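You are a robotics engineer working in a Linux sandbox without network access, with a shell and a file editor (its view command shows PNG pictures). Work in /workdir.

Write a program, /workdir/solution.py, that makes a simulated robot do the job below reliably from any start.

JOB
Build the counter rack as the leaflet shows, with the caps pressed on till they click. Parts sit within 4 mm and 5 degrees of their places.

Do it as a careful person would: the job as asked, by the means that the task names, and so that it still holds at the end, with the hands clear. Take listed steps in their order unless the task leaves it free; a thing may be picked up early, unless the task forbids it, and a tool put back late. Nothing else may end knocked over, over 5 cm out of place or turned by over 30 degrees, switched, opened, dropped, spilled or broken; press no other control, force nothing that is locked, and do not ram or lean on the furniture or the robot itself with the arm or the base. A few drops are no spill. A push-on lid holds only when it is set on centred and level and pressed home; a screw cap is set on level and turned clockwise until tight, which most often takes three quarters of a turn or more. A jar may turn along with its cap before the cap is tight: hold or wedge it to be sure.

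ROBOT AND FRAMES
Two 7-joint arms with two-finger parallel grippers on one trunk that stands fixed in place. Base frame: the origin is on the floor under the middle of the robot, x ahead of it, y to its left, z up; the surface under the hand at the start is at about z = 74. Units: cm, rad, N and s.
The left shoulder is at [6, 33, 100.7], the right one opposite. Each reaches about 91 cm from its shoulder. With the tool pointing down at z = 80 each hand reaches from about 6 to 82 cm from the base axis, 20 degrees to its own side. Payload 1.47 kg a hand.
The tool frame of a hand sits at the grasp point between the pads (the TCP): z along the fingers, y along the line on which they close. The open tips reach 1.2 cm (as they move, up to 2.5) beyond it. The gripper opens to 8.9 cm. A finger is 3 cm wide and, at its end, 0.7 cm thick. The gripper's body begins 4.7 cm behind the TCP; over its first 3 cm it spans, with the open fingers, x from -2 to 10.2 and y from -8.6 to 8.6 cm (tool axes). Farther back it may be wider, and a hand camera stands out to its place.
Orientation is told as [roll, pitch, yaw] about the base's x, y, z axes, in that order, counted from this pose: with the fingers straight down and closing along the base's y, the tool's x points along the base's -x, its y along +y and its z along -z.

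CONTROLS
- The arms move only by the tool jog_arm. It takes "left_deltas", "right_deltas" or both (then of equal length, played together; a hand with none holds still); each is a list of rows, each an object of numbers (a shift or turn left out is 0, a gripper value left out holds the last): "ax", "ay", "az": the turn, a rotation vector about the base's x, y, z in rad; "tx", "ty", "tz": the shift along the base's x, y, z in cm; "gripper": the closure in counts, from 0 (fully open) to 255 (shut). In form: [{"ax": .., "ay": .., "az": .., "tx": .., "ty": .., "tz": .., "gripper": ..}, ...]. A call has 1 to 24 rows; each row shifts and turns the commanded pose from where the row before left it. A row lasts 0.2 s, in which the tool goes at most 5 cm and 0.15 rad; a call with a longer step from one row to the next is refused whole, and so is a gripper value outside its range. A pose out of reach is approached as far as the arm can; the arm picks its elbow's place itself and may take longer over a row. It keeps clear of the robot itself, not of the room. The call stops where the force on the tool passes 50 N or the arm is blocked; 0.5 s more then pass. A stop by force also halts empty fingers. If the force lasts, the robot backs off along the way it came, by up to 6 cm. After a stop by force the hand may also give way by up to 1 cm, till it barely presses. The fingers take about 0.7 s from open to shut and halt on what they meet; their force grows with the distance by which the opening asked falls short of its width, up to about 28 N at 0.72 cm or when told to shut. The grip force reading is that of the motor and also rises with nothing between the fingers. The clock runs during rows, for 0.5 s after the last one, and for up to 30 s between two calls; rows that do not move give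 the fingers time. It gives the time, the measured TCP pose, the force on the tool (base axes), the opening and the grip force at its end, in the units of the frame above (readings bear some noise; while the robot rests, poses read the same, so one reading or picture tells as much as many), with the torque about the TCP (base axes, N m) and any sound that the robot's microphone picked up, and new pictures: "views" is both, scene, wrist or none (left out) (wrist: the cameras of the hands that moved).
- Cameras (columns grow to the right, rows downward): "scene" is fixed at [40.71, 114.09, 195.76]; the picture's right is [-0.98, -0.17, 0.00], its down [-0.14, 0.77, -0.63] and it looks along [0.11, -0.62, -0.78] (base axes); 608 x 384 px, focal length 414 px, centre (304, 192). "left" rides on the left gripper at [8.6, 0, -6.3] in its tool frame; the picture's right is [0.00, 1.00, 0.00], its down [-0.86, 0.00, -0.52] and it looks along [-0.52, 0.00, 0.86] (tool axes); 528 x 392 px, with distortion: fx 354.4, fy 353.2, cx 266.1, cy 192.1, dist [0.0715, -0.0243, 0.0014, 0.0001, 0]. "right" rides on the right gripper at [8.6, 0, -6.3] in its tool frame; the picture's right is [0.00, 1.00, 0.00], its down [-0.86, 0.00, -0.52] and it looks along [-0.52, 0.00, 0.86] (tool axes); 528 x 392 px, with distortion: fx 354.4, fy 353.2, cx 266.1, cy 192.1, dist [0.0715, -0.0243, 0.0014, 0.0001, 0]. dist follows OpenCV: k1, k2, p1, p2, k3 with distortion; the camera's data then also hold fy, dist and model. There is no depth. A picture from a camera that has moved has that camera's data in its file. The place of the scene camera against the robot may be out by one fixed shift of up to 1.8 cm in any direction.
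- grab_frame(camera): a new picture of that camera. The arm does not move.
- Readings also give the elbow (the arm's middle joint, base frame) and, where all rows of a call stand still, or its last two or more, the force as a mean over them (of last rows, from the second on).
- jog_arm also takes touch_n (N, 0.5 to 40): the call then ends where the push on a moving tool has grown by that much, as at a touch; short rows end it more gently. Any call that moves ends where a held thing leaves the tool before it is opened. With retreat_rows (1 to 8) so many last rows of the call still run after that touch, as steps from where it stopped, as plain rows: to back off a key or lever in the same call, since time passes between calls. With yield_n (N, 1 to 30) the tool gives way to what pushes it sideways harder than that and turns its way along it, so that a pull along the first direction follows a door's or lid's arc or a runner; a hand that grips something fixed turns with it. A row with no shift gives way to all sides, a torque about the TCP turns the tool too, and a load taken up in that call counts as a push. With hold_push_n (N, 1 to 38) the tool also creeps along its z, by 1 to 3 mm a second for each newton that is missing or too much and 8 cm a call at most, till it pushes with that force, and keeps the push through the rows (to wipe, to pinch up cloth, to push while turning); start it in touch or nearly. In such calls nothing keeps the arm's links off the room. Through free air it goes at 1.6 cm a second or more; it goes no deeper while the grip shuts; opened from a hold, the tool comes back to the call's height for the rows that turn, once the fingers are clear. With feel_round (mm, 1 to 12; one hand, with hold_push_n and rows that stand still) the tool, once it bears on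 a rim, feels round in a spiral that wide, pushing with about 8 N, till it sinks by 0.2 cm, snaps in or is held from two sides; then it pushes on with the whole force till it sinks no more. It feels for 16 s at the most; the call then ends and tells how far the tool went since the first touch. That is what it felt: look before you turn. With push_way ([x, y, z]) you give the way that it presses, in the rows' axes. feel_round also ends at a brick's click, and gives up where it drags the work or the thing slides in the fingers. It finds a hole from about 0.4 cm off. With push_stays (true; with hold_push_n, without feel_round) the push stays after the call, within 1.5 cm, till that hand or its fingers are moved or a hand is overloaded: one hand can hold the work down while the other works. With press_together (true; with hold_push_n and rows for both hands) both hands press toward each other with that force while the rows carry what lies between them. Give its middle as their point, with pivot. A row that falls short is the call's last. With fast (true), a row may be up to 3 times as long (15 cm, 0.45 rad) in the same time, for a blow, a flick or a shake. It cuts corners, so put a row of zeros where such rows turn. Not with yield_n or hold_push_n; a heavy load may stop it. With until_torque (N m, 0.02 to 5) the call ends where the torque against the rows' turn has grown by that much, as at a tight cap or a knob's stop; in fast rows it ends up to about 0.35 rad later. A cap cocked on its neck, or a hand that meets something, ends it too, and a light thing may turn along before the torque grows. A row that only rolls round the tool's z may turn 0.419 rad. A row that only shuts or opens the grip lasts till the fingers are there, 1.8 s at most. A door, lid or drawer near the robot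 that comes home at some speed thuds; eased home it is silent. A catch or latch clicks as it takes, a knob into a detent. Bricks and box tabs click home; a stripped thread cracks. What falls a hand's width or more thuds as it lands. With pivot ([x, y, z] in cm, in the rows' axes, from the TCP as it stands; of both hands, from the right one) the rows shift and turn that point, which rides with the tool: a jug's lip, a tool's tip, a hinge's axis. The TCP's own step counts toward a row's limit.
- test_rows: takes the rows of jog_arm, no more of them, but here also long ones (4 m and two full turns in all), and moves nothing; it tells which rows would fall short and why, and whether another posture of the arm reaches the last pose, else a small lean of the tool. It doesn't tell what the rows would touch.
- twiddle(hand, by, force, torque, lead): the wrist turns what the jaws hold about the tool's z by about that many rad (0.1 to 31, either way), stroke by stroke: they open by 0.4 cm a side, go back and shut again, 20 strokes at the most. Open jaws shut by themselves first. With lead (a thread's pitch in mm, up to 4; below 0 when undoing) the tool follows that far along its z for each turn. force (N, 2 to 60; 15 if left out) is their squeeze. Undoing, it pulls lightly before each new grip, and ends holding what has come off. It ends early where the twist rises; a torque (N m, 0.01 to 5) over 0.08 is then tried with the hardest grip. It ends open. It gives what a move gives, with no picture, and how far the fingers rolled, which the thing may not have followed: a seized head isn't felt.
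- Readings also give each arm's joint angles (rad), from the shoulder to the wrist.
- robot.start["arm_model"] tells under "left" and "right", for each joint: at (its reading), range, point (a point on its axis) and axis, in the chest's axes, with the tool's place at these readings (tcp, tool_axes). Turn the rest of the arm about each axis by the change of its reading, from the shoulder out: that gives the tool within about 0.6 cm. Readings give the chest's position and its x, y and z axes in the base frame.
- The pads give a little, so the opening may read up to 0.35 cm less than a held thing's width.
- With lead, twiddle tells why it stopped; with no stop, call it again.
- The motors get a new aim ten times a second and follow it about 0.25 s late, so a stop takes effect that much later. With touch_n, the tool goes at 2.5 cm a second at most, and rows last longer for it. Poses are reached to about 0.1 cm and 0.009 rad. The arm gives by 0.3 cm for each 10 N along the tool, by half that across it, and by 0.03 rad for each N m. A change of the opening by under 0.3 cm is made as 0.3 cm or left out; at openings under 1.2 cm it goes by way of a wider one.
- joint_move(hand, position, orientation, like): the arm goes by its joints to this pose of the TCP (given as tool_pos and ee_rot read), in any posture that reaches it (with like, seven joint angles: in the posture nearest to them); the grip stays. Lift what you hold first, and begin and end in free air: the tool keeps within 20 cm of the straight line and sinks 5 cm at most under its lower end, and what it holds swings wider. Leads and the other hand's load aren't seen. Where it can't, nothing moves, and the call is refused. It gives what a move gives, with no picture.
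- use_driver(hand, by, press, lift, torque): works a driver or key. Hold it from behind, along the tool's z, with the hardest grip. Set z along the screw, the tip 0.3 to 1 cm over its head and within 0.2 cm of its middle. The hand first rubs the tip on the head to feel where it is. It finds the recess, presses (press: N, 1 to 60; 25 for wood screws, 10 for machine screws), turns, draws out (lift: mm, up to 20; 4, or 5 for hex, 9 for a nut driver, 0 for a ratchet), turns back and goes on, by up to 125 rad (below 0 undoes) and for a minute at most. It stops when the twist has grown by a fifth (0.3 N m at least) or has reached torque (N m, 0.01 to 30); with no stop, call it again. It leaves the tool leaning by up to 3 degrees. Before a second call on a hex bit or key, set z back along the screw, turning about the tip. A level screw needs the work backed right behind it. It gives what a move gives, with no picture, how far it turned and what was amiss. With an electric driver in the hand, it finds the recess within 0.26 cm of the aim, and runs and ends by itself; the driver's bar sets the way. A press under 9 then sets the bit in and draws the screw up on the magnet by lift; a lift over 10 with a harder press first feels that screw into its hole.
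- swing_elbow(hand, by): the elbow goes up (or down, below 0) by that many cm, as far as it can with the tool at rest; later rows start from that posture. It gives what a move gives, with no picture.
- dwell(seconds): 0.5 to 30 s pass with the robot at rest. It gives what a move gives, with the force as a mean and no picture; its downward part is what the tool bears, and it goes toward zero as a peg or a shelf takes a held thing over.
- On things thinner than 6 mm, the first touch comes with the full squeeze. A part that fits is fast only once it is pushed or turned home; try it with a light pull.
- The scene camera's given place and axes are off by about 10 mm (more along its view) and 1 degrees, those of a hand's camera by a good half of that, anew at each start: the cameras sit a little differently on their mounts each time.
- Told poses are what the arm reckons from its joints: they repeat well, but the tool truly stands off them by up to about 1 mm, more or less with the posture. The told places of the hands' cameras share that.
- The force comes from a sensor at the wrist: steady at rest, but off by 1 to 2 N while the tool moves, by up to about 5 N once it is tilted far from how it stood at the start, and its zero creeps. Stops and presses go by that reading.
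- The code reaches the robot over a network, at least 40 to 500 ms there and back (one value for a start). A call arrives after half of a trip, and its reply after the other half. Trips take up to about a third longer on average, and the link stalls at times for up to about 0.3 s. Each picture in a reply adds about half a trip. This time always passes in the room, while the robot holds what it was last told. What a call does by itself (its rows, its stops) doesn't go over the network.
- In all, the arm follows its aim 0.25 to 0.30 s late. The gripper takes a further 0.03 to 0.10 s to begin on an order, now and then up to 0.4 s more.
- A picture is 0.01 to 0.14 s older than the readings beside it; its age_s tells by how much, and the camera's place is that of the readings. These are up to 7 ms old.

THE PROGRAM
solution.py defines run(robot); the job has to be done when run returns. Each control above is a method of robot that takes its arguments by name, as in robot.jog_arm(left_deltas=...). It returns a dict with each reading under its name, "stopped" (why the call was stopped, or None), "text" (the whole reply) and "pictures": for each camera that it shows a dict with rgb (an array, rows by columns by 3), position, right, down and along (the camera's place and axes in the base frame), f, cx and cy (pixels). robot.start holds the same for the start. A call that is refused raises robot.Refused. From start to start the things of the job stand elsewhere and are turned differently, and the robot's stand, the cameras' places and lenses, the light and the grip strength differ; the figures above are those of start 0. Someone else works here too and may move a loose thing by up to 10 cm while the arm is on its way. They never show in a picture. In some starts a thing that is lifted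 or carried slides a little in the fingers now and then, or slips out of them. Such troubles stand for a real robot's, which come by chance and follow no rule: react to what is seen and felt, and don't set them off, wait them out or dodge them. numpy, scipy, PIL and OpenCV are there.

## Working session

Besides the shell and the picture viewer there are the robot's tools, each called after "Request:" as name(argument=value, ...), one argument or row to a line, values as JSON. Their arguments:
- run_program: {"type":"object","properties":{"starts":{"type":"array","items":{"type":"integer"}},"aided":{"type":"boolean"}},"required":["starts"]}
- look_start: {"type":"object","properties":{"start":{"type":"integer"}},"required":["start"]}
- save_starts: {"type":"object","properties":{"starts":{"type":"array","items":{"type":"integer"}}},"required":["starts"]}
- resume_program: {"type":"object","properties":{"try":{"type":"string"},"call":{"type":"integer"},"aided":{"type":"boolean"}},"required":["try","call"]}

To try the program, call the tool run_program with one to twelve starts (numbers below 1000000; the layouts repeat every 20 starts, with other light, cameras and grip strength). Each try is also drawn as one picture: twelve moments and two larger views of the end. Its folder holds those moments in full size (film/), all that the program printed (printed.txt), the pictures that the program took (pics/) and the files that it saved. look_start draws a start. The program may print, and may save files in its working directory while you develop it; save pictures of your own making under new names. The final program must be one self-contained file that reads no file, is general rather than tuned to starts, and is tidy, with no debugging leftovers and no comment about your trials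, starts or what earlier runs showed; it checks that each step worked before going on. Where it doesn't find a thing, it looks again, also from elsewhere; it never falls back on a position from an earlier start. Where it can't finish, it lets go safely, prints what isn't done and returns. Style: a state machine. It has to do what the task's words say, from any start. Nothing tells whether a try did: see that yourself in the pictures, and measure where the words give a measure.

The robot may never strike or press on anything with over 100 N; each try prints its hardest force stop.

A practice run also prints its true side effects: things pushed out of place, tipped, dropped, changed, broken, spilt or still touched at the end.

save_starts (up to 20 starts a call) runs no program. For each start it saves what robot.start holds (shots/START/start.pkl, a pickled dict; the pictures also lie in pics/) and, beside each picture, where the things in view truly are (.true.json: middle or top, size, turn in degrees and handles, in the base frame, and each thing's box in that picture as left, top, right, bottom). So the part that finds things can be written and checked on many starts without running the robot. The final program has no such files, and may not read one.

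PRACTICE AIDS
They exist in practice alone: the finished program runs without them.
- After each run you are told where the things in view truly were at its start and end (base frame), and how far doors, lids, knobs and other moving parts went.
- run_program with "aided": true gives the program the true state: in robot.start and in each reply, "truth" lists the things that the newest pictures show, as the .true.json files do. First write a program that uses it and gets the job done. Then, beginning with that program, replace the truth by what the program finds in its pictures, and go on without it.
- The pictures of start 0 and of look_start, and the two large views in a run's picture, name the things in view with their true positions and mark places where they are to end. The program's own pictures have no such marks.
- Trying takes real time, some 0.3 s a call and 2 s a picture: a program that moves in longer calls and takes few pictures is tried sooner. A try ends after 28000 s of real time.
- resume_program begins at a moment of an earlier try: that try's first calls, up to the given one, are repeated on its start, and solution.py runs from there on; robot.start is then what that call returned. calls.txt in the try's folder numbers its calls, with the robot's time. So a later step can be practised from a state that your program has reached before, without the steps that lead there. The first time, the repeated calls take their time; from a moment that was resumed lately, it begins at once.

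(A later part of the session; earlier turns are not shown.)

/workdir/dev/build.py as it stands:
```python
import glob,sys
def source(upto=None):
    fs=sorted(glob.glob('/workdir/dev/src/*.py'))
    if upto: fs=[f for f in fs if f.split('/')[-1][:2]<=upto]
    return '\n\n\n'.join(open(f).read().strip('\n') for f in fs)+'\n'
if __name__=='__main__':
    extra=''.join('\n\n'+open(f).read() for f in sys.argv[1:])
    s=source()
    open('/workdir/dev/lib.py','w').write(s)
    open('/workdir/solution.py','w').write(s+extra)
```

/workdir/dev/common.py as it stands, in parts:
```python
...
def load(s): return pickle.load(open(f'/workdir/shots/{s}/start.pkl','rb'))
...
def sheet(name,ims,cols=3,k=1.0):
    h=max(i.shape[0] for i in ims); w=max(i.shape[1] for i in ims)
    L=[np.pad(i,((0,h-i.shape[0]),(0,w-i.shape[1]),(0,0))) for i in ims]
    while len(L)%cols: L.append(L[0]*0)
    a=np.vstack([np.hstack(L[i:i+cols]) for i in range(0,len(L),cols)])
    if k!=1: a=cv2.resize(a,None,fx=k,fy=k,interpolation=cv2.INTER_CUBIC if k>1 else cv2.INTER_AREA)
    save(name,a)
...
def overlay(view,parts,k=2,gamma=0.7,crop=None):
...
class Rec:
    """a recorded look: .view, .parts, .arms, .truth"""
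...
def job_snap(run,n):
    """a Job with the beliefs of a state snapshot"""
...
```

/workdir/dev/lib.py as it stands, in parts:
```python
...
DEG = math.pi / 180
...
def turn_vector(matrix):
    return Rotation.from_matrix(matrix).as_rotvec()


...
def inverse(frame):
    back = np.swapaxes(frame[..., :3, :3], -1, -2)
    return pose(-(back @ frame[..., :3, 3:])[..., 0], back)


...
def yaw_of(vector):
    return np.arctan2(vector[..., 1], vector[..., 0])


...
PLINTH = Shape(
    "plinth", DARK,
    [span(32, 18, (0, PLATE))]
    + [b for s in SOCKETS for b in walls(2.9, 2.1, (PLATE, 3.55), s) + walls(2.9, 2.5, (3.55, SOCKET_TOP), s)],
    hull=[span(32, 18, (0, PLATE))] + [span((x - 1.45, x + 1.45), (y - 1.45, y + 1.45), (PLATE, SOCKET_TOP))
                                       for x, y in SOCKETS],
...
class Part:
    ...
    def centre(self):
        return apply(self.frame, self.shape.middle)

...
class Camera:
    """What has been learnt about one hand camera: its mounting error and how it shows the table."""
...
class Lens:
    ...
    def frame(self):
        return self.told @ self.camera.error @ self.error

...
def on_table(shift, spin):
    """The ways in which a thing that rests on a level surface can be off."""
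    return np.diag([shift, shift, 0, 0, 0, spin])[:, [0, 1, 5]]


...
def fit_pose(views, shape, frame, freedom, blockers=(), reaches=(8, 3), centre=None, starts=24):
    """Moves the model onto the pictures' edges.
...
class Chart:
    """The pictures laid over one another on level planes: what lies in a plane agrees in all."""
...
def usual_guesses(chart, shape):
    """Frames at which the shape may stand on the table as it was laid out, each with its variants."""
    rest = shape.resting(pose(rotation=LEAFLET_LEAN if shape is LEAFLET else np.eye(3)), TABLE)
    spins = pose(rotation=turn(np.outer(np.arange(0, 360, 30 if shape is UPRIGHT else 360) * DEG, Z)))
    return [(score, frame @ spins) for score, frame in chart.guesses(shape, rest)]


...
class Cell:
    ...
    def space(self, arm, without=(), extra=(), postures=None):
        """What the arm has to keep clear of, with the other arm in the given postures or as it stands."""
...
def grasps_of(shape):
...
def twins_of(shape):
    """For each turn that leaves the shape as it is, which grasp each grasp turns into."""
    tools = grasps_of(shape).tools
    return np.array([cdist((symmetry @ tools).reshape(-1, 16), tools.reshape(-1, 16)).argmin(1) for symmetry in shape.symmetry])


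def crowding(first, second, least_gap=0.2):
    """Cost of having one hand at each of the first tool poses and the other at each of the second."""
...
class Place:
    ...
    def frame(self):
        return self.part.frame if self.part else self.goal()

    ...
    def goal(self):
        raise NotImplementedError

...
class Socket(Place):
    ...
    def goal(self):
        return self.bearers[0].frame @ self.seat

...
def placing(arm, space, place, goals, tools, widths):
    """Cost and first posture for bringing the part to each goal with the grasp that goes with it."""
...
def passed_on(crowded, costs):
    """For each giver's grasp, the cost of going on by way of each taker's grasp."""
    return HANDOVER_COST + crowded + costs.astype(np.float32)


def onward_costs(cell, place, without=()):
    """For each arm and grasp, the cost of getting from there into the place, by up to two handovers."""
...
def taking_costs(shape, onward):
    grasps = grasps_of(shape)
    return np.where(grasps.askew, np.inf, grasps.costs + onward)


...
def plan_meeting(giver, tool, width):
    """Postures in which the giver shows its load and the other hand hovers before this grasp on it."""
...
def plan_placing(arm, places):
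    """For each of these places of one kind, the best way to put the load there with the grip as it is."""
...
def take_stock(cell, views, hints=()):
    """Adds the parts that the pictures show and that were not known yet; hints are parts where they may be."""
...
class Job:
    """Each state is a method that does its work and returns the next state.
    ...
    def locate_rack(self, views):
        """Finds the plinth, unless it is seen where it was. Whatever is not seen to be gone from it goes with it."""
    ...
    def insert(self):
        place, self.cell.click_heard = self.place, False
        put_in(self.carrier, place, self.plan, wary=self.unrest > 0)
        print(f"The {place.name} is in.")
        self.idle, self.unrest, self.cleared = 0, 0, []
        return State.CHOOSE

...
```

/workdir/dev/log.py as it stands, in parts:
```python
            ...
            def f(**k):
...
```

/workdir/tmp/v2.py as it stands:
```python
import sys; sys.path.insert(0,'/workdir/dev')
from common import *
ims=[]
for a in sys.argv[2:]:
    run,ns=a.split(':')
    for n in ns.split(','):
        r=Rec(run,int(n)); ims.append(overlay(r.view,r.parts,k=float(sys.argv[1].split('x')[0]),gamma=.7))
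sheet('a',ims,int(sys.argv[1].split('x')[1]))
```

Request:
run_program(
  starts=[43,24,25,35,37,39],
  aided=true,
)

```text
start 43: the program ran to its end; ended at 1479 s after 940 calls; force stops 0; side effects: none; picture: runs/021_start43/film.png
truly, at the start (base frame, cm): rack upright middle [56.3, 15.0, 84.7], turned 145.0 degrees; rack beam middle [70.5, -21.2, 75.1], turned 2.0 degrees; rack upright middle [80.7, 50.5, 84.7], turned 31.0 degrees; rack beam middle [69.0, -25.6, 75.1], turned 3.0 degrees; rack upright middle [41.2, 38.0, 84.7], turned -152.0 degrees; rack beam middle [64.7, -30.6, 75.1], turned 2.0 degrees; rack upright middle [56.8, 31.3, 84.7], turned 40.0 degrees; rack beam middle [70.8, -35.8, 75.1], turned -1.0 degrees; rack deck middle [76.4, 26.6, 75.4], turned 6.0 degrees; rack deck middle [65.7, -49.7, 75.4], turned -156.0 degrees; upright cap middle [87.3, 2.3, 74.9], turned -120.0 degrees; upright cap middle [56.3, -0.1, 74.9], turned 175.0 degrees; upright cap middle [55.3, -7.2, 74.9], turned -9.0 degrees; upright cap middle [51.2, -1.7, 74.9], turned -1.0 degrees
truly, at the end (base frame, cm): rack upright middle [77.5, -12.7, 85.9], turned 90.0 degrees; rack beam middle [64.5, 0.0, 91.8], turned 90.0 degrees; rack upright middle [64.5, -12.7, 85.9], turned 90.0 degrees; rack beam middle [77.6, 0.0, 91.8], turned 90.0 degrees; rack upright middle [77.5, 12.8, 85.9], turned -90.0 degrees; rack beam middle [64.5, 0.0, 81.3], turned 90.0 degrees; rack upright middle [64.5, 12.8, 85.9], turned -90.0 degrees; rack beam middle [77.6, 0.0, 81.3], turned 90.0 degrees; rack deck middle [71.1, -0.1, 93.5], turned 90.0 degrees; rack deck middle [71.0, 0.0, 83.0], turned -90.0 degrees; upright cap middle [77.6, -13.3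, 96.3], turned 90.0 degrees; upright cap middle [64.5, 13.5, 96.3], turned 180.0 degrees; upright cap middle [64.4, -13.4, 96.3], turned 0.0 degrees; upright cap middle [77.5, 13.5, 96.3], turned 1.0 degrees
The far left upright is in.
The far right upright is in.
The near left upright is in.
The near right upright is in.
The lower far beam is in.
PICK: the right hand touched something on its way to the beam
PICK: the beam is no longer where it was
The lower near beam is in.
The lower deck is in.
The upper far beam is in.
The upper near beam is in.
The upper deck is in.
PICK: the cap slipped out of the fingers
The cap of the far left upright is in.
The cap of the far left upright has clicked.
The cap of the far right upright is in.
The cap of the far right upright has clicked.
The cap of the near left upright is in.
The cap of the near left upright has clicked.
The cap of the near right upright is in.
The cap of the near right upright has clicked.
The rack is built.

start 24: the program ran to its end; ended at 1060 s after 624 calls; force stops 0; side effects: none; picture: runs/021_start24/film.png
truly, at the start (base frame, cm): rack upright middle [84.7, 40.2, 84.7], turned 102.0 degrees; rack beam middle [58.1, -30.4, 75.1], turned -1.0 degrees; rack upright middle [36.7, 13.2, 84.7], turned -73.0 degrees; rack beam middle [63.6, -36.3, 75.1], turned -1.0 degrees; rack upright middle [52.2, 40.9, 84.7], turned -82.0 degrees; rack beam middle [63.3, -40.2, 75.1], turned 2.0 degrees; rack upright middle [44.5, 25.8, 84.7], turned -139.0 degrees; rack beam middle [59.7, -44.5, 75.1], turned -1.0 degrees; rack deck middle [74.5, 16.0, 75.4], turned 2.0 degrees; rack deck middle [51.9, -56.3, 75.4], turned 178.0 degrees; upright cap middle [46.2, 7.5, 74.9],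 turned 121.0 degrees; upright cap middle [84.8, -16.9, 74.9], turned 170.0 degrees; upright cap middle [52.4, 1.1, 74.9], turned -80.0 degrees; upright cap middle [50.5, -12.0, 74.9], turned -171.0 degrees; upright holder middle [65.5, 33.0, 75.5], turned -90.0 degrees
truly, at the end (base frame, cm): rack upright middle [59.5, -22.7, 85.9], turned 90.0 degrees; rack beam middle [59.5, -10.0, 91.8], turned 90.0 degrees; rack upright middle [72.5, 2.8, 85.9], turned -90.0 degrees; rack upright middle [59.5, 2.8, 85.9], turned -90.0 degrees; rack beam middle [59.5, -10.0, 81.3], turned -90.0 degrees; rack upright middle [72.5, -22.8, 85.9], turned 90.0 degrees; rack deck middle [66.0, -9.9, 93.5], turned -90.0 degrees; rack deck middle [66.0, -9.9, 83.0], turned -90.0 degrees; upright cap middle [59.4, -23.4, 96.3], turned 90.0 degrees; upright cap middle [59.5, 3.4, 96.3], turned 180.0 degrees; upright cap middle [72.5, 3.4, 96.3], turned -91.0 degrees; upright cap middle [72.6, -23.4, 96.3], turned 180.0 degrees; upright holder middle [65.5, 33.0, 75.5], turned -90.0 degrees
The far left upright is in.
The far right upright is in.
The near left upright is in.
The near right upright is in.
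The lower far beam is in.
The lower near beam is in.
The lower deck is in.
The upper far beam is in.
The upper near beam is in.
The upper deck is in.
The cap of the far left upright is in.
The cap of the far left upright has clicked.
The cap of the far right upright is in.
The cap of the far right upright has clicked.
The cap of the near left upright is in.
The cap of the near left upright has clicked.
The cap of the near right upright is in.
The cap of the near right upright has clicked.
The rack is built.

start 25: the program ran to its end; ended at 1560 s after 905 calls; force stops 0; side effects: none; picture: runs/021_start25/film.png
truly, at the start (base frame, cm): rack upright middle [45.5, 48.8, 84.7], turned 130.0 degrees; rack beam middle [64.5, -20.2, 75.1], turned 1.0 degrees; rack upright middle [88.9, 31.3, 84.7], turned -83.0 degrees; rack beam middle [64.3, -24.9, 75.1], turned -7.0 degrees; rack upright middle [92.5, 47.5, 84.7], turned 81.0 degrees; rack beam middle [57.0, -30.3, 75.1], turned 1.0 degrees; rack upright middle [59.6, 63.1, 75.7], turned 90.0 degrees; rack beam middle [54.9, -36.0, 75.1], turned -175.0 degrees; rack deck middle [68.2, 26.5, 75.4], turned -1.0 degrees; rack deck middle [63.8, -52.3, 75.4], turned 123.0 degrees; upright cap middle [46.1, -16.6, 74.9], turned -40.0 degrees; upright cap middle [50.7, 33.7, 74.9], turned -39.0 degrees; upright cap middle [53.5, 23.7, 74.9], turned -173.0 degrees; upright cap middle [42.6, 2.3, 74.9], turned -87.0 degrees; rack plinth middle [66.0, 0.0, 75.9], turned -90.0 degrees
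truly, at the end (base frame, cm): rack upright middle [72.5, 12.8, 85.9], turned -90.0 degrees; rack beam middle [59.5, 0.0, 91.8], turned 90.0 degrees; rack upright middle [59.5, 12.8, 85.9], turned -90.0 degrees; rack beam middle [72.6, 0.0, 91.8], turned 90.0 degrees; rack upright middle [72.6, -12.7, 85.9], turned 90.0 degrees; rack beam middle [59.5, 0.0, 81.3], turned -90.0 degrees; rack upright middle [59.5, -12.8, 85.9], turned 90.0 degrees; rack beam middle [72.6, 0.1, 81.3], turned -90.0 degrees; rack deck middle [66.1, 0.1, 93.5], turned 90.0 degrees; rack deck middle [66.1, 0.0, 83.0], turned 90.0 degrees; upright cap middle [72.6, -13.3, 96.3], turned -180.0 degrees; upright cap middle [59.5, 13.4, 96.3], turned -90.0 degrees; upright cap middle [59.4, -13.5, 96.3], turned 180.0 degrees; upright cap middle [72.5, 13.5, 96.3], turned -180.0 degrees; upright holder middle [64.2, 47.2, 75.5], turned -79.0 degrees
The far left upright is in.
The far right upright is in.
The near left upright is in.
The near right upright is in.
The lower far beam is in.
The lower near beam is in.
The lower deck is in.
The upper far beam is in.
The upper near beam is in.
The upper deck is in.
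The cap of the far left upright is in.
The cap of the far left upright has clicked.
The cap of the far right upright is in.
The cap of the far right upright has clicked.
PICK: the left hand did not get hold of the cap
PICK: the cap is no longer where it was
The cap of the near left upright is in.
The cap of the near left upright has clicked.
The cap of the near right upright is in.
The cap of the near right upright has clicked.
The rack is built.

start 35: the program ran to its end; ended at 1974 s after 1079 calls; force stops 0; side effects: none; picture: runs/021_start35/film.png
truly, at the start (base frame, cm): rack upright middle [38.2, 12.4, 84.7], turned 66.0 degrees; rack beam middle [54.8, -20.2, 75.1], turned -170.0 degrees; rack upright middle [78.2, 27.1, 75.0], turned 4.0 degrees; rack beam middle [64.0, -25.0, 75.1], turned 0.0 degrees; rack upright middle [55.8, 55.4, 75.7], turned 92.0 degrees; rack beam middle [57.5, -29.2, 75.1], turned -173.0 degrees; rack upright middle [70.5, 51.4, 84.7], turned -80.0 degrees; rack beam middle [56.8, -34.8, 75.1], turned 0.0 degrees; rack deck middle [64.0, 25.1, 75.4], turned 2.0 degrees; rack deck middle [66.6, -52.1, 75.4], turned -171.0 degrees; upright cap middle [48.8, -5.8, 74.9], turned -157.0 degrees; upright cap middle [38.0, -10.6, 74.9], turned 177.0 degrees; upright cap middle [42.6, 0.1, 74.9], turned 111.0 degrees; upright cap middle [48.8, 8.1, 74.9], turned 55.0 degrees; rack plinth middle [66.0, 0.0, 75.9], turned -90.0 degrees
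truly, at the end (base frame, cm): rack upright middle [72.5, 12.8, 85.9], turned -90.0 degrees; rack beam middle [72.6, 0.0, 81.3], turned -90.0 degrees; rack upright middle [59.5, -12.7, 85.9], turned 90.0 degrees; rack beam middle [59.5, 0.0, 91.8], turned 90.0 degrees; rack upright middle [59.5, 12.8, 85.9], turned -90.0 degrees; rack upright middle [72.6, -12.7, 86.0], turned 90.0 degrees; rack beam middle [59.5, 0.0, 81.3], turned -90.0 degrees; rack deck middle [66.1, 0.1, 93.5], turned 90.0 degrees; rack deck middle [66.0, 0.0, 83.0], turned -90.0 degrees; upright cap middle [59.5, 13.4, 96.3], turned -179.0 degrees; upright cap middle [59.4, -13.4, 96.3], turned -90.0 degrees; upright cap middle [72.6, -13.4, 96.3], turned -1.0 degrees; upright cap middle [72.5, 13.5, 96.3], turned 0.0 degrees
SURVEY: not yet found: deck, beam, holder, leaflet, upright, cap
The far left upright is in.
INSERT: the upright is not to be seen in the fingers
INSERT: the upright is not to be seen in the fingers
INSERT: the upright has slid in the fingers
HAND_OVER: the upright has slid in the fingers
SET_DOWN: the upright has slid in the fingers
The far right upright is in.
The near left upright is in.
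The near right upright is in.
The lower far beam is in.
The lower near beam is in.
The lower deck is in.
The upper far beam is in.
The upper near beam is in.
PICK: the deck slipped out of the fingers
The upper deck is in.
The cap of the far left upright is in.
The cap of the far left upright has clicked.
The cap of the far right upright is in.
The cap of the far right upright has clicked.
PICK: the left hand did not get hold of the cap
PICK: the cap is no longer where it was
The cap of the near left upright is in.
The cap of the near left upright has clicked.
PICK: the cap is no longer where it was
The cap of the near right upright is in.
The cap of the near right upright has clicked.
The rack is built.

start 37: the program ran to its end; ended at 945 s after 463 calls; force stops 0; side effects: none; picture: runs/021_start37/film.png
truly, at the start (base frame, cm): rack upright middle [73.5, 46.2, 84.7], turned 44.0 degrees; rack beam middle [72.0, -24.5, 75.1], turned -2.0 degrees; rack upright middle [46.1, 33.2, 84.7], turned -158.0 degrees; rack beam middle [69.4, -31.5, 75.1], turned -1.0 degrees; rack upright middle [61.2, 54.0, 75.0], turned 2.0 degrees; rack beam middle [64.1, -36.0, 75.1], turned 0.0 degrees; rack upright middle [85.6, 32.9, 84.7], turned 17.0 degrees; rack beam middle [69.4, -41.4, 75.1], turned -9.0 degrees; rack deck middle [71.1, 20.5, 75.4], turned 2.0 degrees; rack deck middle [62.3, -54.6, 75.4], turned -1.0 degrees; upright cap middle [85.3, -9.9, 74.9], turned -178.0 degrees; upright cap middle [58.3, -15.8, 74.9], turned 28.0 degrees; upright cap middle [39.6, 10.3, 74.9], turned 33.0 degrees; upright cap middle [51.1, -26.6, 74.9], turned 12.0 degrees; upright holder middle [70.5, 38.0, 75.5], turned -90.0 degrees
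truly, at the end (base frame, cm): rack upright middle [77.5, -17.8, 85.9], turned 90.0 degrees; rack beam middle [72.0, -24.5, 75.1], turned -2.0 degrees; rack upright middle [77.5, 7.8, 85.9], turned -90.0 degrees; rack beam middle [58.8, -51.6, 77.3], turned -13.0 degrees; rack upright middle [64.5, -17.8, 85.9], turned 90.0 degrees; rack beam middle [64.1, -36.0, 75.1], turned 0.0 degrees; rack upright middle [64.5, 7.8, 85.9], turned -90.0 degrees; rack beam middle [69.4, -41.4, 75.1], turned -9.0 degrees; rack deck middle [71.1, 20.5, 75.4], turned 2.0 degrees; rack deck middle [62.3, -54.6, 75.4], turned -1.0 degrees; upright cap middle [53.9, -7.6, 74.9], turned -167.0 degrees; upright cap middle [58.3, -15.8, 74.9], turned 28.0 degrees; upright cap middle [39.6, 10.3, 74.9], turned 33.0 degrees; upright cap middle [51.1, -26.6, 74.9], turned 12.0 degrees
The far left upright is in.
The far right upright is in.
The near left upright is in.
The near right upright is in.
HAND_OVER: the beam has slid in the fingers
HAND_OVER: the beam has slid in the fingers
SET_DOWN: there is no spot to set the beam down
SET_DOWN: there is no spot to set the beam down
SET_DOWN: there is no spot to set the beam down
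SET_DOWN: there is no spot to set the beam down
SET_DOWN: there is no spot to set the beam down
SET_DOWN: there is no spot to set the beam down
SET_DOWN: there is no spot to set the beam down
SET_DOWN: there is no spot to set the beam down
SET_DOWN: there is no spot to set the beam down
SET_DOWN: there is no spot to set the beam down
SET_DOWN: there is no spot to set the beam down
SET_DOWN: there is no spot to set the beam down
SET_DOWN: there is no spot to set the beam down
SET_DOWN: there is no spot to set the beam down
SET_DOWN: there is no spot to set the beam down
SET_DOWN: there is no spot to set the beam down
SET_DOWN: there is no spot to set the beam down
Not done: lower far beam, lower near beam, lower deck, upper far beam, upper near beam, upper deck, cap of the far left upright, cap of the far right upright, cap of the near left upright, cap of the near right upright.
GIVE_UP: there is no spot to set the beam down

start 39: the program ran to its end; ended at 1255 s after 735 calls; force stops 0; side effects: none; picture: runs/021_start39/film.png
truly, at the start (base frame, cm): rack upright middle [70.6, 46.3, 85.5], turned 95.0 degrees; rack beam middle [82.9, -5.3, 75.1], turned -105.0 degrees; rack upright middle [57.2, 46.3, 85.5], turned 40.0 degrees; rack beam middle [44.4, -3.6, 75.1], turned -86.0 degrees; rack beam middle [70.6, -24.2, 75.1], turned 175.0 degrees; rack upright middle [82.6, 52.2, 84.7], turned 106.0 degrees; rack beam middle [66.0, -31.8, 75.1], turned 5.0 degrees; rack deck middle [69.2, 30.9, 75.4], turned 177.0 degrees; rack deck middle [73.2, -48.2, 75.4], turned 47.0 degrees; upright cap middle [50.5, 20.3, 74.9], turned -82.0 degrees; upright cap middle [80.1, 17.4, 74.9], turned -80.0 degrees; upright cap middle [37.3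, -21.9, 74.9], turned -172.0 degrees; upright cap middle [52.3, 2.0, 74.9], turned 148.0 degrees; upright holder middle [64.2, 48.1, 75.5], turned -93.0 degrees; rack plinth middle [66.0, 5.0, 75.9], turned -90.0 degrees
truly, at the end (base frame, cm): rack upright middle [59.5, 17.7, 85.9], turned -90.0 degrees; rack upright middle [72.5, -7.8, 85.9], turned 90.0 degrees; rack beam middle [72.6, 5.0, 81.3], turned -90.0 degrees; rack upright middle [72.5, 17.7, 85.9], turned -90.0 degrees; rack beam middle [72.6, 5.0, 91.8], turned -90.0 degrees; rack upright middle [59.5, -7.8, 85.9], turned 90.0 degrees; rack beam middle [59.5, 5.0, 81.3], turned 90.0 degrees; rack deck middle [66.0, 4.8, 93.5], turned -90.0 degrees; rack deck middle [66.1, 5.0, 83.0], turned 90.0 degrees; upright cap middle [59.5, -8.4, 96.3], turned -90.0 degrees; upright cap middle [72.5, 18.4, 96.3], turned -89.0 degrees; upright cap middle [72.6, -8.4, 96.3], turned 90.0 degrees; upright cap middle [59.5, 18.4, 96.3], turned -179.0 degrees; upright holder middle [64.2, 48.1, 75.5], turned -93.0 degrees
INSERT: the upright has slid in the fingers
HAND_OVER: the upright has slid in the fingers
The far left upright is in.
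The far right upright is in.
The near left upright is in.
The near right upright is in.
The lower far beam is in.
The lower near beam is in.
The lower deck is in.
The upper far beam is in.
The upper near beam is in.
The upper deck is in.
The cap of the far left upright is in.
The cap of the far left upright has clicked.
The cap of the far right upright is in.
The cap of the far right upright has clicked.
The cap of the near left upright is in.
The cap of the near left upright has clicked.
The cap of the near right upright is in.
The cap of the near right upright has clicked.
The rack is built.
```

```bash
cd /workdir; grep -c "OTHER POSTURE\|REFUSED" runs/021*/log.txt; grep -n '!!' runs/021_start37/log.txt | head -5 | cut -c1-150; N=$(grep -m1 '!!' runs/021_start37/log.txt | sed 's/^\[\([0-9]*\).*/\1/'); dev/sl 021_start37 $((N-32)) $((N+22)) 200 "move"
```

```text
runs/021_start24/log.txt:0
runs/021_start25/log.txt:1
runs/021_start35/log.txt:2
runs/021_start37/log.txt:0
runs/021_start39/log.txt:1
runs/021_start43/log.txt:4
258:[234 520s] !! HAND_OVER the beam has slid in the fingers sup 0.58 n 88
307:[279 587s] !! HAND_OVER the beam has slid in the fingers sup 0.71 n 169
384:[348 709s] !! SET_DOWN there is no spot to set the beam down sup 0.53 n 142
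402:[366 742s] !! SET_DOWN there is no spot to set the beam down sup 0.53 n 142
406:[366 742s] !! SET_DOWN there is no spot to set the beam down sup 0.53 n 142
202 work [-.09 -.05 .04] [.2 .1 .1] err [-.01 .11 .15] tilt .3/0 err [-.09 .12 0] tilt .0/0
203 jog R [.13 .02 -.02] -> [63.85 -18.28 93.32] F [-.5 -.3 -1.8] op 1.99 
204 jog R [0 0 -6.3] -> [63.9 -18.29 89.78] F [-.3 -.3 -1.8] op 1.99 STOP stopped in row 14 (right han 
205 jog R push12 -> [63.97 -18.33 87.44] F [-.5 -.1 -.8] op 1.99 STOP stopped in row 8 (right hand): it sank and bears again, or is held from two sides; the commanded pose is now the measured one the 
205 settle True height 2.40 -> .06 to end [-.06 .02 -.06] [0 -.2 0]
206 jog R G166 -> [63.97 -18.34 87.45] F [-.4 -.2 -.7] op 3.12 
207 jog R [-5.65 .04 5.66] -> [58.27 -18.2 93.16] F [-.3 -.3 -.7] op 3.12 
209 seated [208, 209] [.06 .03 .08] [-.1 -.1 1.8] misfit .10 err [-.07 .16 .13] tilt .1/0
209 pick right beam [69.32 -31.49 75.1] cost 12.1 at [-9.25 0 2.16] z [.5 0 -.87] y [0 1. 0] 1.4
214 jog R G157 -> [56.08 -31.33 84.18] F [-.1 .4 -.7] op 3.43 
215 loose beam [-.04 .29 0] [0 0 .1] sup .76 n 107 err [-.12 .29 0] tilt .0/0
216 jog R [1.56 .25 -2.77] -> [57.68 -31.06 81.42] F [-.2 .1 -.6] op 3.43 
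217 jog R [2.4 -.02 -4.16] -> [60.06 -31.12 77.3] F [-.3 .2 -.7] op 3.43 
218 jog R G255 -> [60.06 -31.12 77.33] F [-.3 .4 -.2] op 1.4 
219 jog R [0 0 4.5] -> [59.99 -31.1 81.83] F [-.1 .2 -1.8] op 1.4 
219 handover from right at [.41 1.54 0] z [-.26 -.97 0] y [0 0 -1.]
233 load [230, 233] [-3.41 -1.03 .71] [0 0 0] sup .58 n 88
234 work [-3.42 -1.02 .79] [-2.5 -.5 .7] err [1.98 .55 -.46] tilt 14.8/17
234 !! HAND_OVER the beam has slid in the fingers sup .58 n 88
234 handover from right at [9.51 0 -.87] z [-.87 0 .5] y [0 1. 0]
```

```bash
cd /workdir && dev/sl 021_start37 234 370 200 "move" | uniq | head -50; python3 tmp/v2.py 1x3 021_start37:230,233,234
```

```text
234 work [-3.42 -1.02 .79] [-2.5 -.5 .7] err [1.98 .55 -.46] tilt 14.8/17
234 !! HAND_OVER the beam has slid in the fingers sup .58 n 88
234 handover from right at [9.51 0 -.87] z [-.87 0 .5] y [0 1. 0]
278 load [245, 278] [-.08 -1.59 -1.44] [.1 1.3 .7] sup .71 n 169
279 work [-.14 -1.53 -1.43] [.2 1.4 1.4] err [-.01 .17 -.03] tilt 41.7/41
279 !! HAND_OVER the beam has slid in the fingers sup .71 n 169
279 handover from right at [9.23 0 1.23] z [-.71 0 -.71] y [0 1. 0]
324 load [313, 324] [-.08 -.1 .04] [-.1 .3 -.3] sup .78 n 219
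325 work [-.22 0 .02] [-.2 1. .1] err [-.2 .09 -.03] tilt 27.5/28
326 jog L G157 -> [59.92 8.04 109.26] F [-.3 .2 -.2] op 3.43 
328 jog L [.69 -1.31 -2.75 0 .01 0] -> [53.35 7.82 99.45] F [-.1 .2 0] op 3.43 
329 jog L [.96 -1.95 -4.28] -> [54.27 5.84 95.11] F [-.2 -.2 -.1] op 3.43 
330 jog L G255 -> [54.32 5.88 95.13] F [1.2 0 .3] op 1.4 
331 jog R G157 -> [53.93 -6.18 91.25] F [0 .1 0] op 3.43 
332 jog R [-2.11 -6.17 4.64] -> [51.77 -12.38 95.92] F [0 .4 -.1] op 3.43 
332 handover from left at [-9.23 0 1.23] z [.71 0 -.71] y [0 1. 0]
335 jog R G212 -> [53.86 -7.42 101.02] F [0 0 0] op 1.52 
339 load [336, 339] [-.12 .01 .19] [.5 0 .1] sup .53 n 142
340 work [-.06 0 .13] [.5 .1 .1] err [-.22 .18 .14] tilt 29.9/30
341 jog R G157 -> [23.83 10.27 98.19] F [-.3 0 -.4] op 3.43 
344 jog R [.3 2.89 -1.45 .01 0 0] -> [54.54 -4. 90.29] F [-.2 -.2 0] op 3.43 
345 jog R [.37 4.34 -2.01] -> [54.93 .31 88.27] F [-.3 0 0] op 3.43 
346 jog R G255 -> [54.91 .31 88.36] F [-.1 .4 .4] op 1.4 
347 jog L G157 -> [50.5 17.53 93.17] F [-.5 -.5 -.2] op 3.43 
348 jog L [-3.41 3.34 6.42] -> [47.09 20.92 99.64] F [-.5 -.8 .1] op 3.43 
348 !! SET_DOWN there is no spot to set the beam down sup .53 n 142
348 SURVEY cpu 66
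353 jog L G212 -> [45.33 38.21 117.32] F [-.3 .2 0] op 1.52 
366 stock [355, 366]
366 !! SET_DOWN there is no spot to set the beam down sup .53 n 142
366 SURVEY cpu 68
```

View /workdir/tmp/a.png

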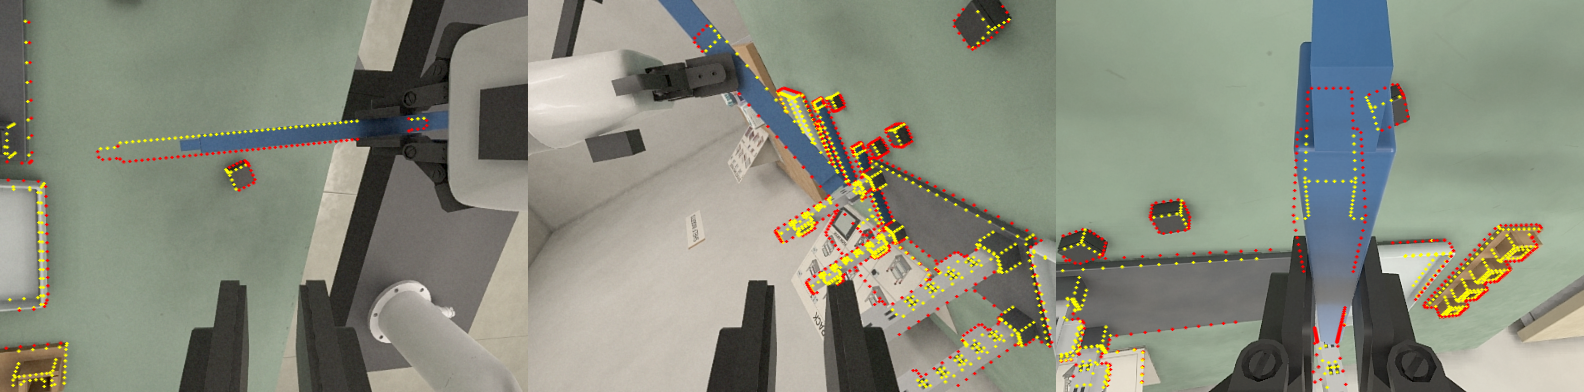

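```bash
cd /workdir && python3 dev/build.py && ls runs/021_start37/snap | sort -n | tr '\n' ' ' && cat > tmp/h1.py <<'E'
import sys; sys.path.insert(0,'/workdir/dev')
from common import *; import lib as L; from lib import *
np.set_printoptions(precision=2,suppress=True,linewidth=200)
run=sys.argv[1]
for n in map(int,sys.argv[2:]):
    j=job_snap(run,n); c=j.cell; arm=j.carrier; pl=j.place; G=grasps_of(pl.shape)
    g=inverse(arm.grip); print('==',n,pl.name,arm.name,'grip',g[:3,3],g[:3,2],g[:3,1],'direct',plan_placing(arm,[pl])[0].cost)
    direct={a:placing(a,c.space(a,postures=()),pl,pl.goal(),G.tools,G.widths).costs[twins_of(pl.shape)].min(0) for a in c.arms}
    if n==int(sys.argv[2]):
      for a in c.arms:
        k=np.argsort(direct[a]+G.costs)[:min(12,np.isfinite(direct[a]).sum())]; print(a.name,np.isfinite(direct[a]).sum(),len(G.costs))
        for i in k[::2]: print('    ',G.tools[i,:3,3],G.tools[i,:3,2],G.tools[i,:3,1],'%.1f %.1f'%(direct[a][i],G.costs[i]))
    on=onward_costs(c,pl); costs=passed_on(crowding(g[None],G.tools)[0],taking_costs(pl.shape,on[arm.other]))
    for i in np.argsort(costs)[:6]: print('  H',G.tools[i,:3,3],G.tools[i,:3,2],G.tools[i,:3,1],'%.1f direct %.1f'%(costs[i],direct[arm.other][i]),plan_meeting(arm,G.tools[i],G.widths[i]) is not None)
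E
export OMP_NUM_THREADS=1; python3 tmp/h1.py 021_start37 219 279 332 348
```

```text
0.pkl 27.pkl 35.pkl 51.pkl 59.pkl 82.pkl 91.pkl 119.pkl 129.pkl 154.pkl 161.pkl 182.pkl 209.pkl 219.pkl 234.pkl 279.pkl 332.pkl 348.pkl 366.pkl 381.pkl 397.pkl 416.pkl 439.pkl 457.pkl 461.pkl == 219 lower far beam right grip [-9.22 -0.01  2.23] [ 0.5  -0.   -0.87] [-0.  1. -0.] direct inf
left 28 1048
     [0.41 1.54 0.  ] [-0.26 -0.97  0.  ] [-0. -0. -1.] 5.5 0.8
     [4.  1.6 0. ] [-0. -1.  0.] [-0. -0. -1.] 5.3 1.2
     [0.56 2.07 0.  ] [-0.26 -0.97  0.  ] [-0. -0. -1.] 5.4 1.2
     [-4.   -2.15  0.  ] [0. 1. 0.] [-0. -0. -1.] 5.2 1.6
     [5.59 1.54 0.  ] [ 0.26 -0.97 -0.  ] [-0. -0. -1.] 5.8 1.4
     [-2.   1.6  0. ] [-0. -1.  0.] [0. 0. 1.] 6.3 1.0
right 24 1048
     [-0.41 -1.54  0.  ] [0.26 0.97 0.  ] [-0. -0. -1.] 6.4 0.8
     [-2.   1.6  0. ] [-0. -1.  0.] [0. 0. 1.] 6.4 1.0
     [4.  1.6 0. ] [-0. -1.  0.] [-0. -0. -1.] 6.4 1.2
     [-0.56 -2.07  0.  ] [0.26 0.97 0.  ] [-0. -0. -1.] 6.4 1.2
     [-2.    2.15  0.  ] [-0. -1.  0.] [0. 0. 1.] 6.4 1.4
     [-4.   -2.15  0.  ] [0. 1. 0.] [-0. -0. -1.] 6.3 1.6
  H [0.41 1.54 0.  ] [-0.26 -0.97  0.  ] [-0. -0. -1.] 10.5 direct 5.5 True
  H [4.  1.6 0. ] [-0. -1.  0.] [-0. -0. -1.] 10.5 direct 5.3 True
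  H [0.56 2.07 0.  ] [-0.26 -0.97  0.  ] [-0. -0. -1.] 10.8 direct 5.4 True
  H [-0.41 -1.54  0.  ] [0.26 0.97 0.  ] [-0. -0. -1.] 10.8 direct 5.5 True
  H [4.   2.15 0.  ] [-0. -1.  0.] [-0. -0. -1.] 10.9 direct 5.2 True
  H [-0.56 -2.07  0.  ] [0.26 0.97 0.  ] [-0. -0. -1.] 11.2 direct 5.4 True
== 279 lower far beam right grip [-3.43 -0.02  2.29] [ 0.5   0.01 -0.87] [0.   1.   0.01] direct inf
  H [9.51 0.   0.87] [-0.87  0.   -0.5 ] [0. 1. 0.] 16.4 direct inf True
  H [9.51 0.   0.87] [-0.87  0.   -0.5 ] [-0. -1. -0.] 16.4 direct inf True
  H [ 9.51  0.   -0.87] [-0.87  0.    0.5 ] [0. 1. 0.] 16.4 direct inf True
  H [ 9.51  0.   -0.87] [-0.87  0.    0.5 ] [-0. -1. -0.] 16.4 direct inf True
  H [ 9.23  0.   -1.23] [-0.71  0.    0.71] [0. 1. 0.] 16.4 direct inf True
  H [ 9.23  0.   -1.23] [-0.71  0.    0.71] [-0. -1. -0.] 16.4 direct inf True
== 332 lower far beam left grip [ 9.23 -0.15  1.25] [-0.7  -0.   -0.71] [-0.  1. -0.] direct inf
  H [-9.51  0.   -0.87] [0.87 0.   0.5 ] [-0. -1. -0.] 15.5 direct inf True
  H [-9.51  0.   -0.87] [0.87 0.   0.5 ] [0. 1. 0.] 15.5 direct inf True
  H [-9.51  0.    0.87] [ 0.87 -0.   -0.5 ] [0. 1. 0.] 15.5 direct inf True
  H [-9.51  0.    0.87] [ 0.87 -0.   -0.5 ] [-0. -1. -0.] 15.5 direct inf True
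  H [-9.23  0.   -1.23] [0.71 0.   0.71] [0. 1. 0.] 15.6 direct inf True
  H [-9.23  0.    1.23] [ 0.71 -0.   -0.71] [0. 1. 0.] 15.6 direct inf True
== 348 lower far beam right grip [-9.25 -0.09  1.3 ] [ 0.71  0.   -0.71] [-0.  1.  0.] direct inf
  H [ 9.51  0.   -0.87] [-0.87  0.    0.5 ] [-0. -1. -0.] 15.6 direct inf True
  H [ 9.51  0.   -0.87] [-0.87  0.    0.5 ] [0. 1. 0.] 15.6 direct inf True
  H [9.51 0.   0.87] [-0.87  0.   -0.5 ] [-0. -1. -0.] 15.6 direct inf True
  H [9.51 0.   0.87] [-0.87  0.   -0.5 ] [0. 1. 0.] 15.6 direct inf True
  H [9.23 0.   1.23] [-0.71  0.   -0.71] [0. 1. 0.] 15.7 direct inf True
  H [ 9.23  0.   -1.23] [-0.71  0.    0.71] [-0. -1. -0.] 15.7 direct inf True
```

```bash
cd /workdir && grep "stock\|!!\|OTHER\|REFUSED" runs/021_start35/log.txt | cut -c1-520 | head -14; grep -h "OTHER\|REFUSED" runs/021_start{25,39,43}/log.txt | cut -c1-220; ls runs/021_start35/rec | sort -n | head -30 | tr '\n' ' '
```

```text
[27 42s]   stock [3, 27] d[64.2 24.6 75.4] u[70.2 52.8 85.4]
[27 42s] !! SURVEY not yet found: deck, beam, holder, leaflet, upright, cap sup 0.36 n 28
[61 126s]   stock [32, 61] d[ 66.5 -52.2  75.4] b[ 54.7 -20.2  75.1] b[ 64.  -25.   75.1] b[ 57.4 -29.2  75.1] b[ 56.7 -34.8  75.1] h[66.8 40.9 75.5] l[ 90.6 -37.4  79.4][0.8 0.  0.6] u[37.9 11.8 84.8] u[55.7 55.5 75. ][ 1.  0. -0.] u[77.6 27.1 75. ][-0.  1.  0.] c[42.6  0.1 74.9] c[48.8  8.2 74.9] c[ 37.9 -10.6  74.9] c[48.8 -5.8 74.9]
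[131 281s] !! INSERT the upright is not to be seen in the fingers sup 0.15 n 193
[136 292s] !! INSERT the upright is not to be seen in the fingers sup 0.25 n 200
[142 300s] !! INSERT the upright has slid in the fingers sup 0.43 n 234
[161 334s]     OTHER POSTURE [-0.04  0.37  0.35  1.13 -0.47  1.35  0.06] [-0.83 -0.05  0.22  1.45  0.16  1.49  1.06] [-0.53 -0.05 -0.07  1.46  0.15  1.49  1.07]
[165 341s]   stock [149, 165]
[172 355s] !! HAND_OVER the upright has slid in the fingers sup 0.53 n 206
[181 378s] !! SET_DOWN the upright has slid in the fingers sup 0.54 n 172
[653 1251s]     OTHER POSTURE [-0.13 -0.02  0.7   1.34 -0.01  1.95 -1.41] [-0.47  0.06  0.9   1.16  0.14  2.04 -1.27] [-0.21  0.04  0.61  1.17  0.16  2.04 -1.29]
[675 1288s] !! PICK the deck slipped out of the fingers sup 0.48 n 53
[712 1349s]   stock [681, 712] d[64.  25.3 75.4]
[883 1638s] !! PICK the left hand did not get hold of the cap sup 0.83 n 26
[158 308s]     REFUSED joint_move it found no way there; nothing moved
[100 185s]     REFUSED joint_move it found no way there; nothing moved
[134 239s]     OTHER POSTURE [ 1.09  0.06 -0.1   1.78  2.4  -1.17  1.45] [ 0.79  0.04  0.21  1.69  2.41 -1.21  1.3 ] [ 1.07  0.04 -0.09  1.69  2.42 -1.2   1.3 ]
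[135 240s]     OTHER POSTURE [ 1.07  0.04 -0.09  1.69  2.42 -1.2   1.3 ] [ 0.71  0.02  0.28  1.58  2.44 -1.24  1.14] [ 1.06  0.02 -0.08  1.58  2.45 -1.24  1.13]
[192 319s]     REFUSED joint_move it found no way there; nothing moved
[292 471s]     REFUSED joint_move it found no way there; nothing moved
3.pkl 5.pkl 7.pkl 9.pkl 11.pkl 13.pkl 16.pkl 18.pkl 20.pkl 22.pkl 24.pkl 27.pkl 32.pkl 34.pkl 38.pkl 44.pkl 46.pkl 48.pkl 50.pkl 52.pkl 54.pkl 56.pkl 58.pkl 61.pkl 82.pkl 91.pkl 94.pkl 95.pkl 98.pkl 101.pkl 
```

```bash
cd /workdir && cat > tmp/sv2.py <<'E'
import sys,os; sys.path.insert(0,'/workdir/dev')
from common import *; import lib as L; from lib import *
np.set_printoptions(precision=2,suppress=True,linewidth=200)
run=sys.argv[1]; a,b=map(int,sys.argv[2:4])
ns=[n for n in sorted(int(x[:-4]) for x in os.listdir(f'runs/{run}/rec')) if a<=n<=b]
cams={'left':Camera(),'right':Camera()}
R=[Rec(run,n,cams) for n in ns]; V=[r.view for r in R]
class Rb: start=load(int(run.split('start')[1])%20); Refused=Exception
job=Job(Rb()); cell=job.cell
for x in cell.arms: x.camera=cams[x.name]
show_err=lambda: [print('  cam',h,c.error[:3,3],turn_vector(c.error[:3,:3])/DEG) for h,c in cams.items()]
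g=sorted(usual_guesses(Chart(V),PLINTH),key=lambda g:-g[0]); print([(round(float(s),2),f[0][:2,3]) for s,f in g[:4]])
job.locate_rack(V); print(cell.parts[0].centre, yaw_of(cell.parts[0].frame[:3,0])/DEG, fit_pose(V,PLINTH,cell.parts[0].frame,on_table(.1,.01),reaches=(2,))[1:]); show_err()
take_stock(cell,V); show_err(); print([p.shape.name[0]+str(p.centre.round(1)) for p in cell.parts])
sheet('a',[overlay(v,cell.parts,k=.75) for v in V],4)
d=pickle.load(open(f'runs/{run}/rec/'+max(os.listdir(f'runs/{run}/rec'),key=lambda x:int(x[:-4])),'rb'))
for h,x in d['arms'].items(): print('final',h,x['error'][:3,3],turn_vector(x['error'][:3,:3])/DEG)
E
export OMP_NUM_THREADS=1; python3 tmp/sv2.py 021_start35 3 27
```

```text
[(0.62, array([64.83,  1.5 ])), (0.61, array([64.83, -0.5 ])), (0.61, array([66.83,  0.17])), (0.5, array([57.83, -6.83]))]
[65.78  0.92 75.9 ] 89.82937531212683 (np.float64(0.3140253614764117), np.float64(1022.2000000000002))
  cam left [ 0.92 -0.17 -0.58] [ 0.27 -0.87  0.08]
  cam right [-0.14 -0.86 -0.27] [-0.58 -0.45 -0.34]
  cam left [ 0.04 -0.64 -0.58] [-0.22 -0.29  0.24]
  cam right [-0.94 -1.27 -0.66] [-0.94  0.25 -0.25]
['p[65.9  0.9 75.9]', 'd[64.2 24.6 75.4]', 'u[70.2 52.8 85.4]']
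final left [-0.74 -0.19 -0.46] [ 0.1  -0.16 -0.23]
final right [-0.03 -1.09 -1.83] [-0.38 -0.37 -0.37]
```

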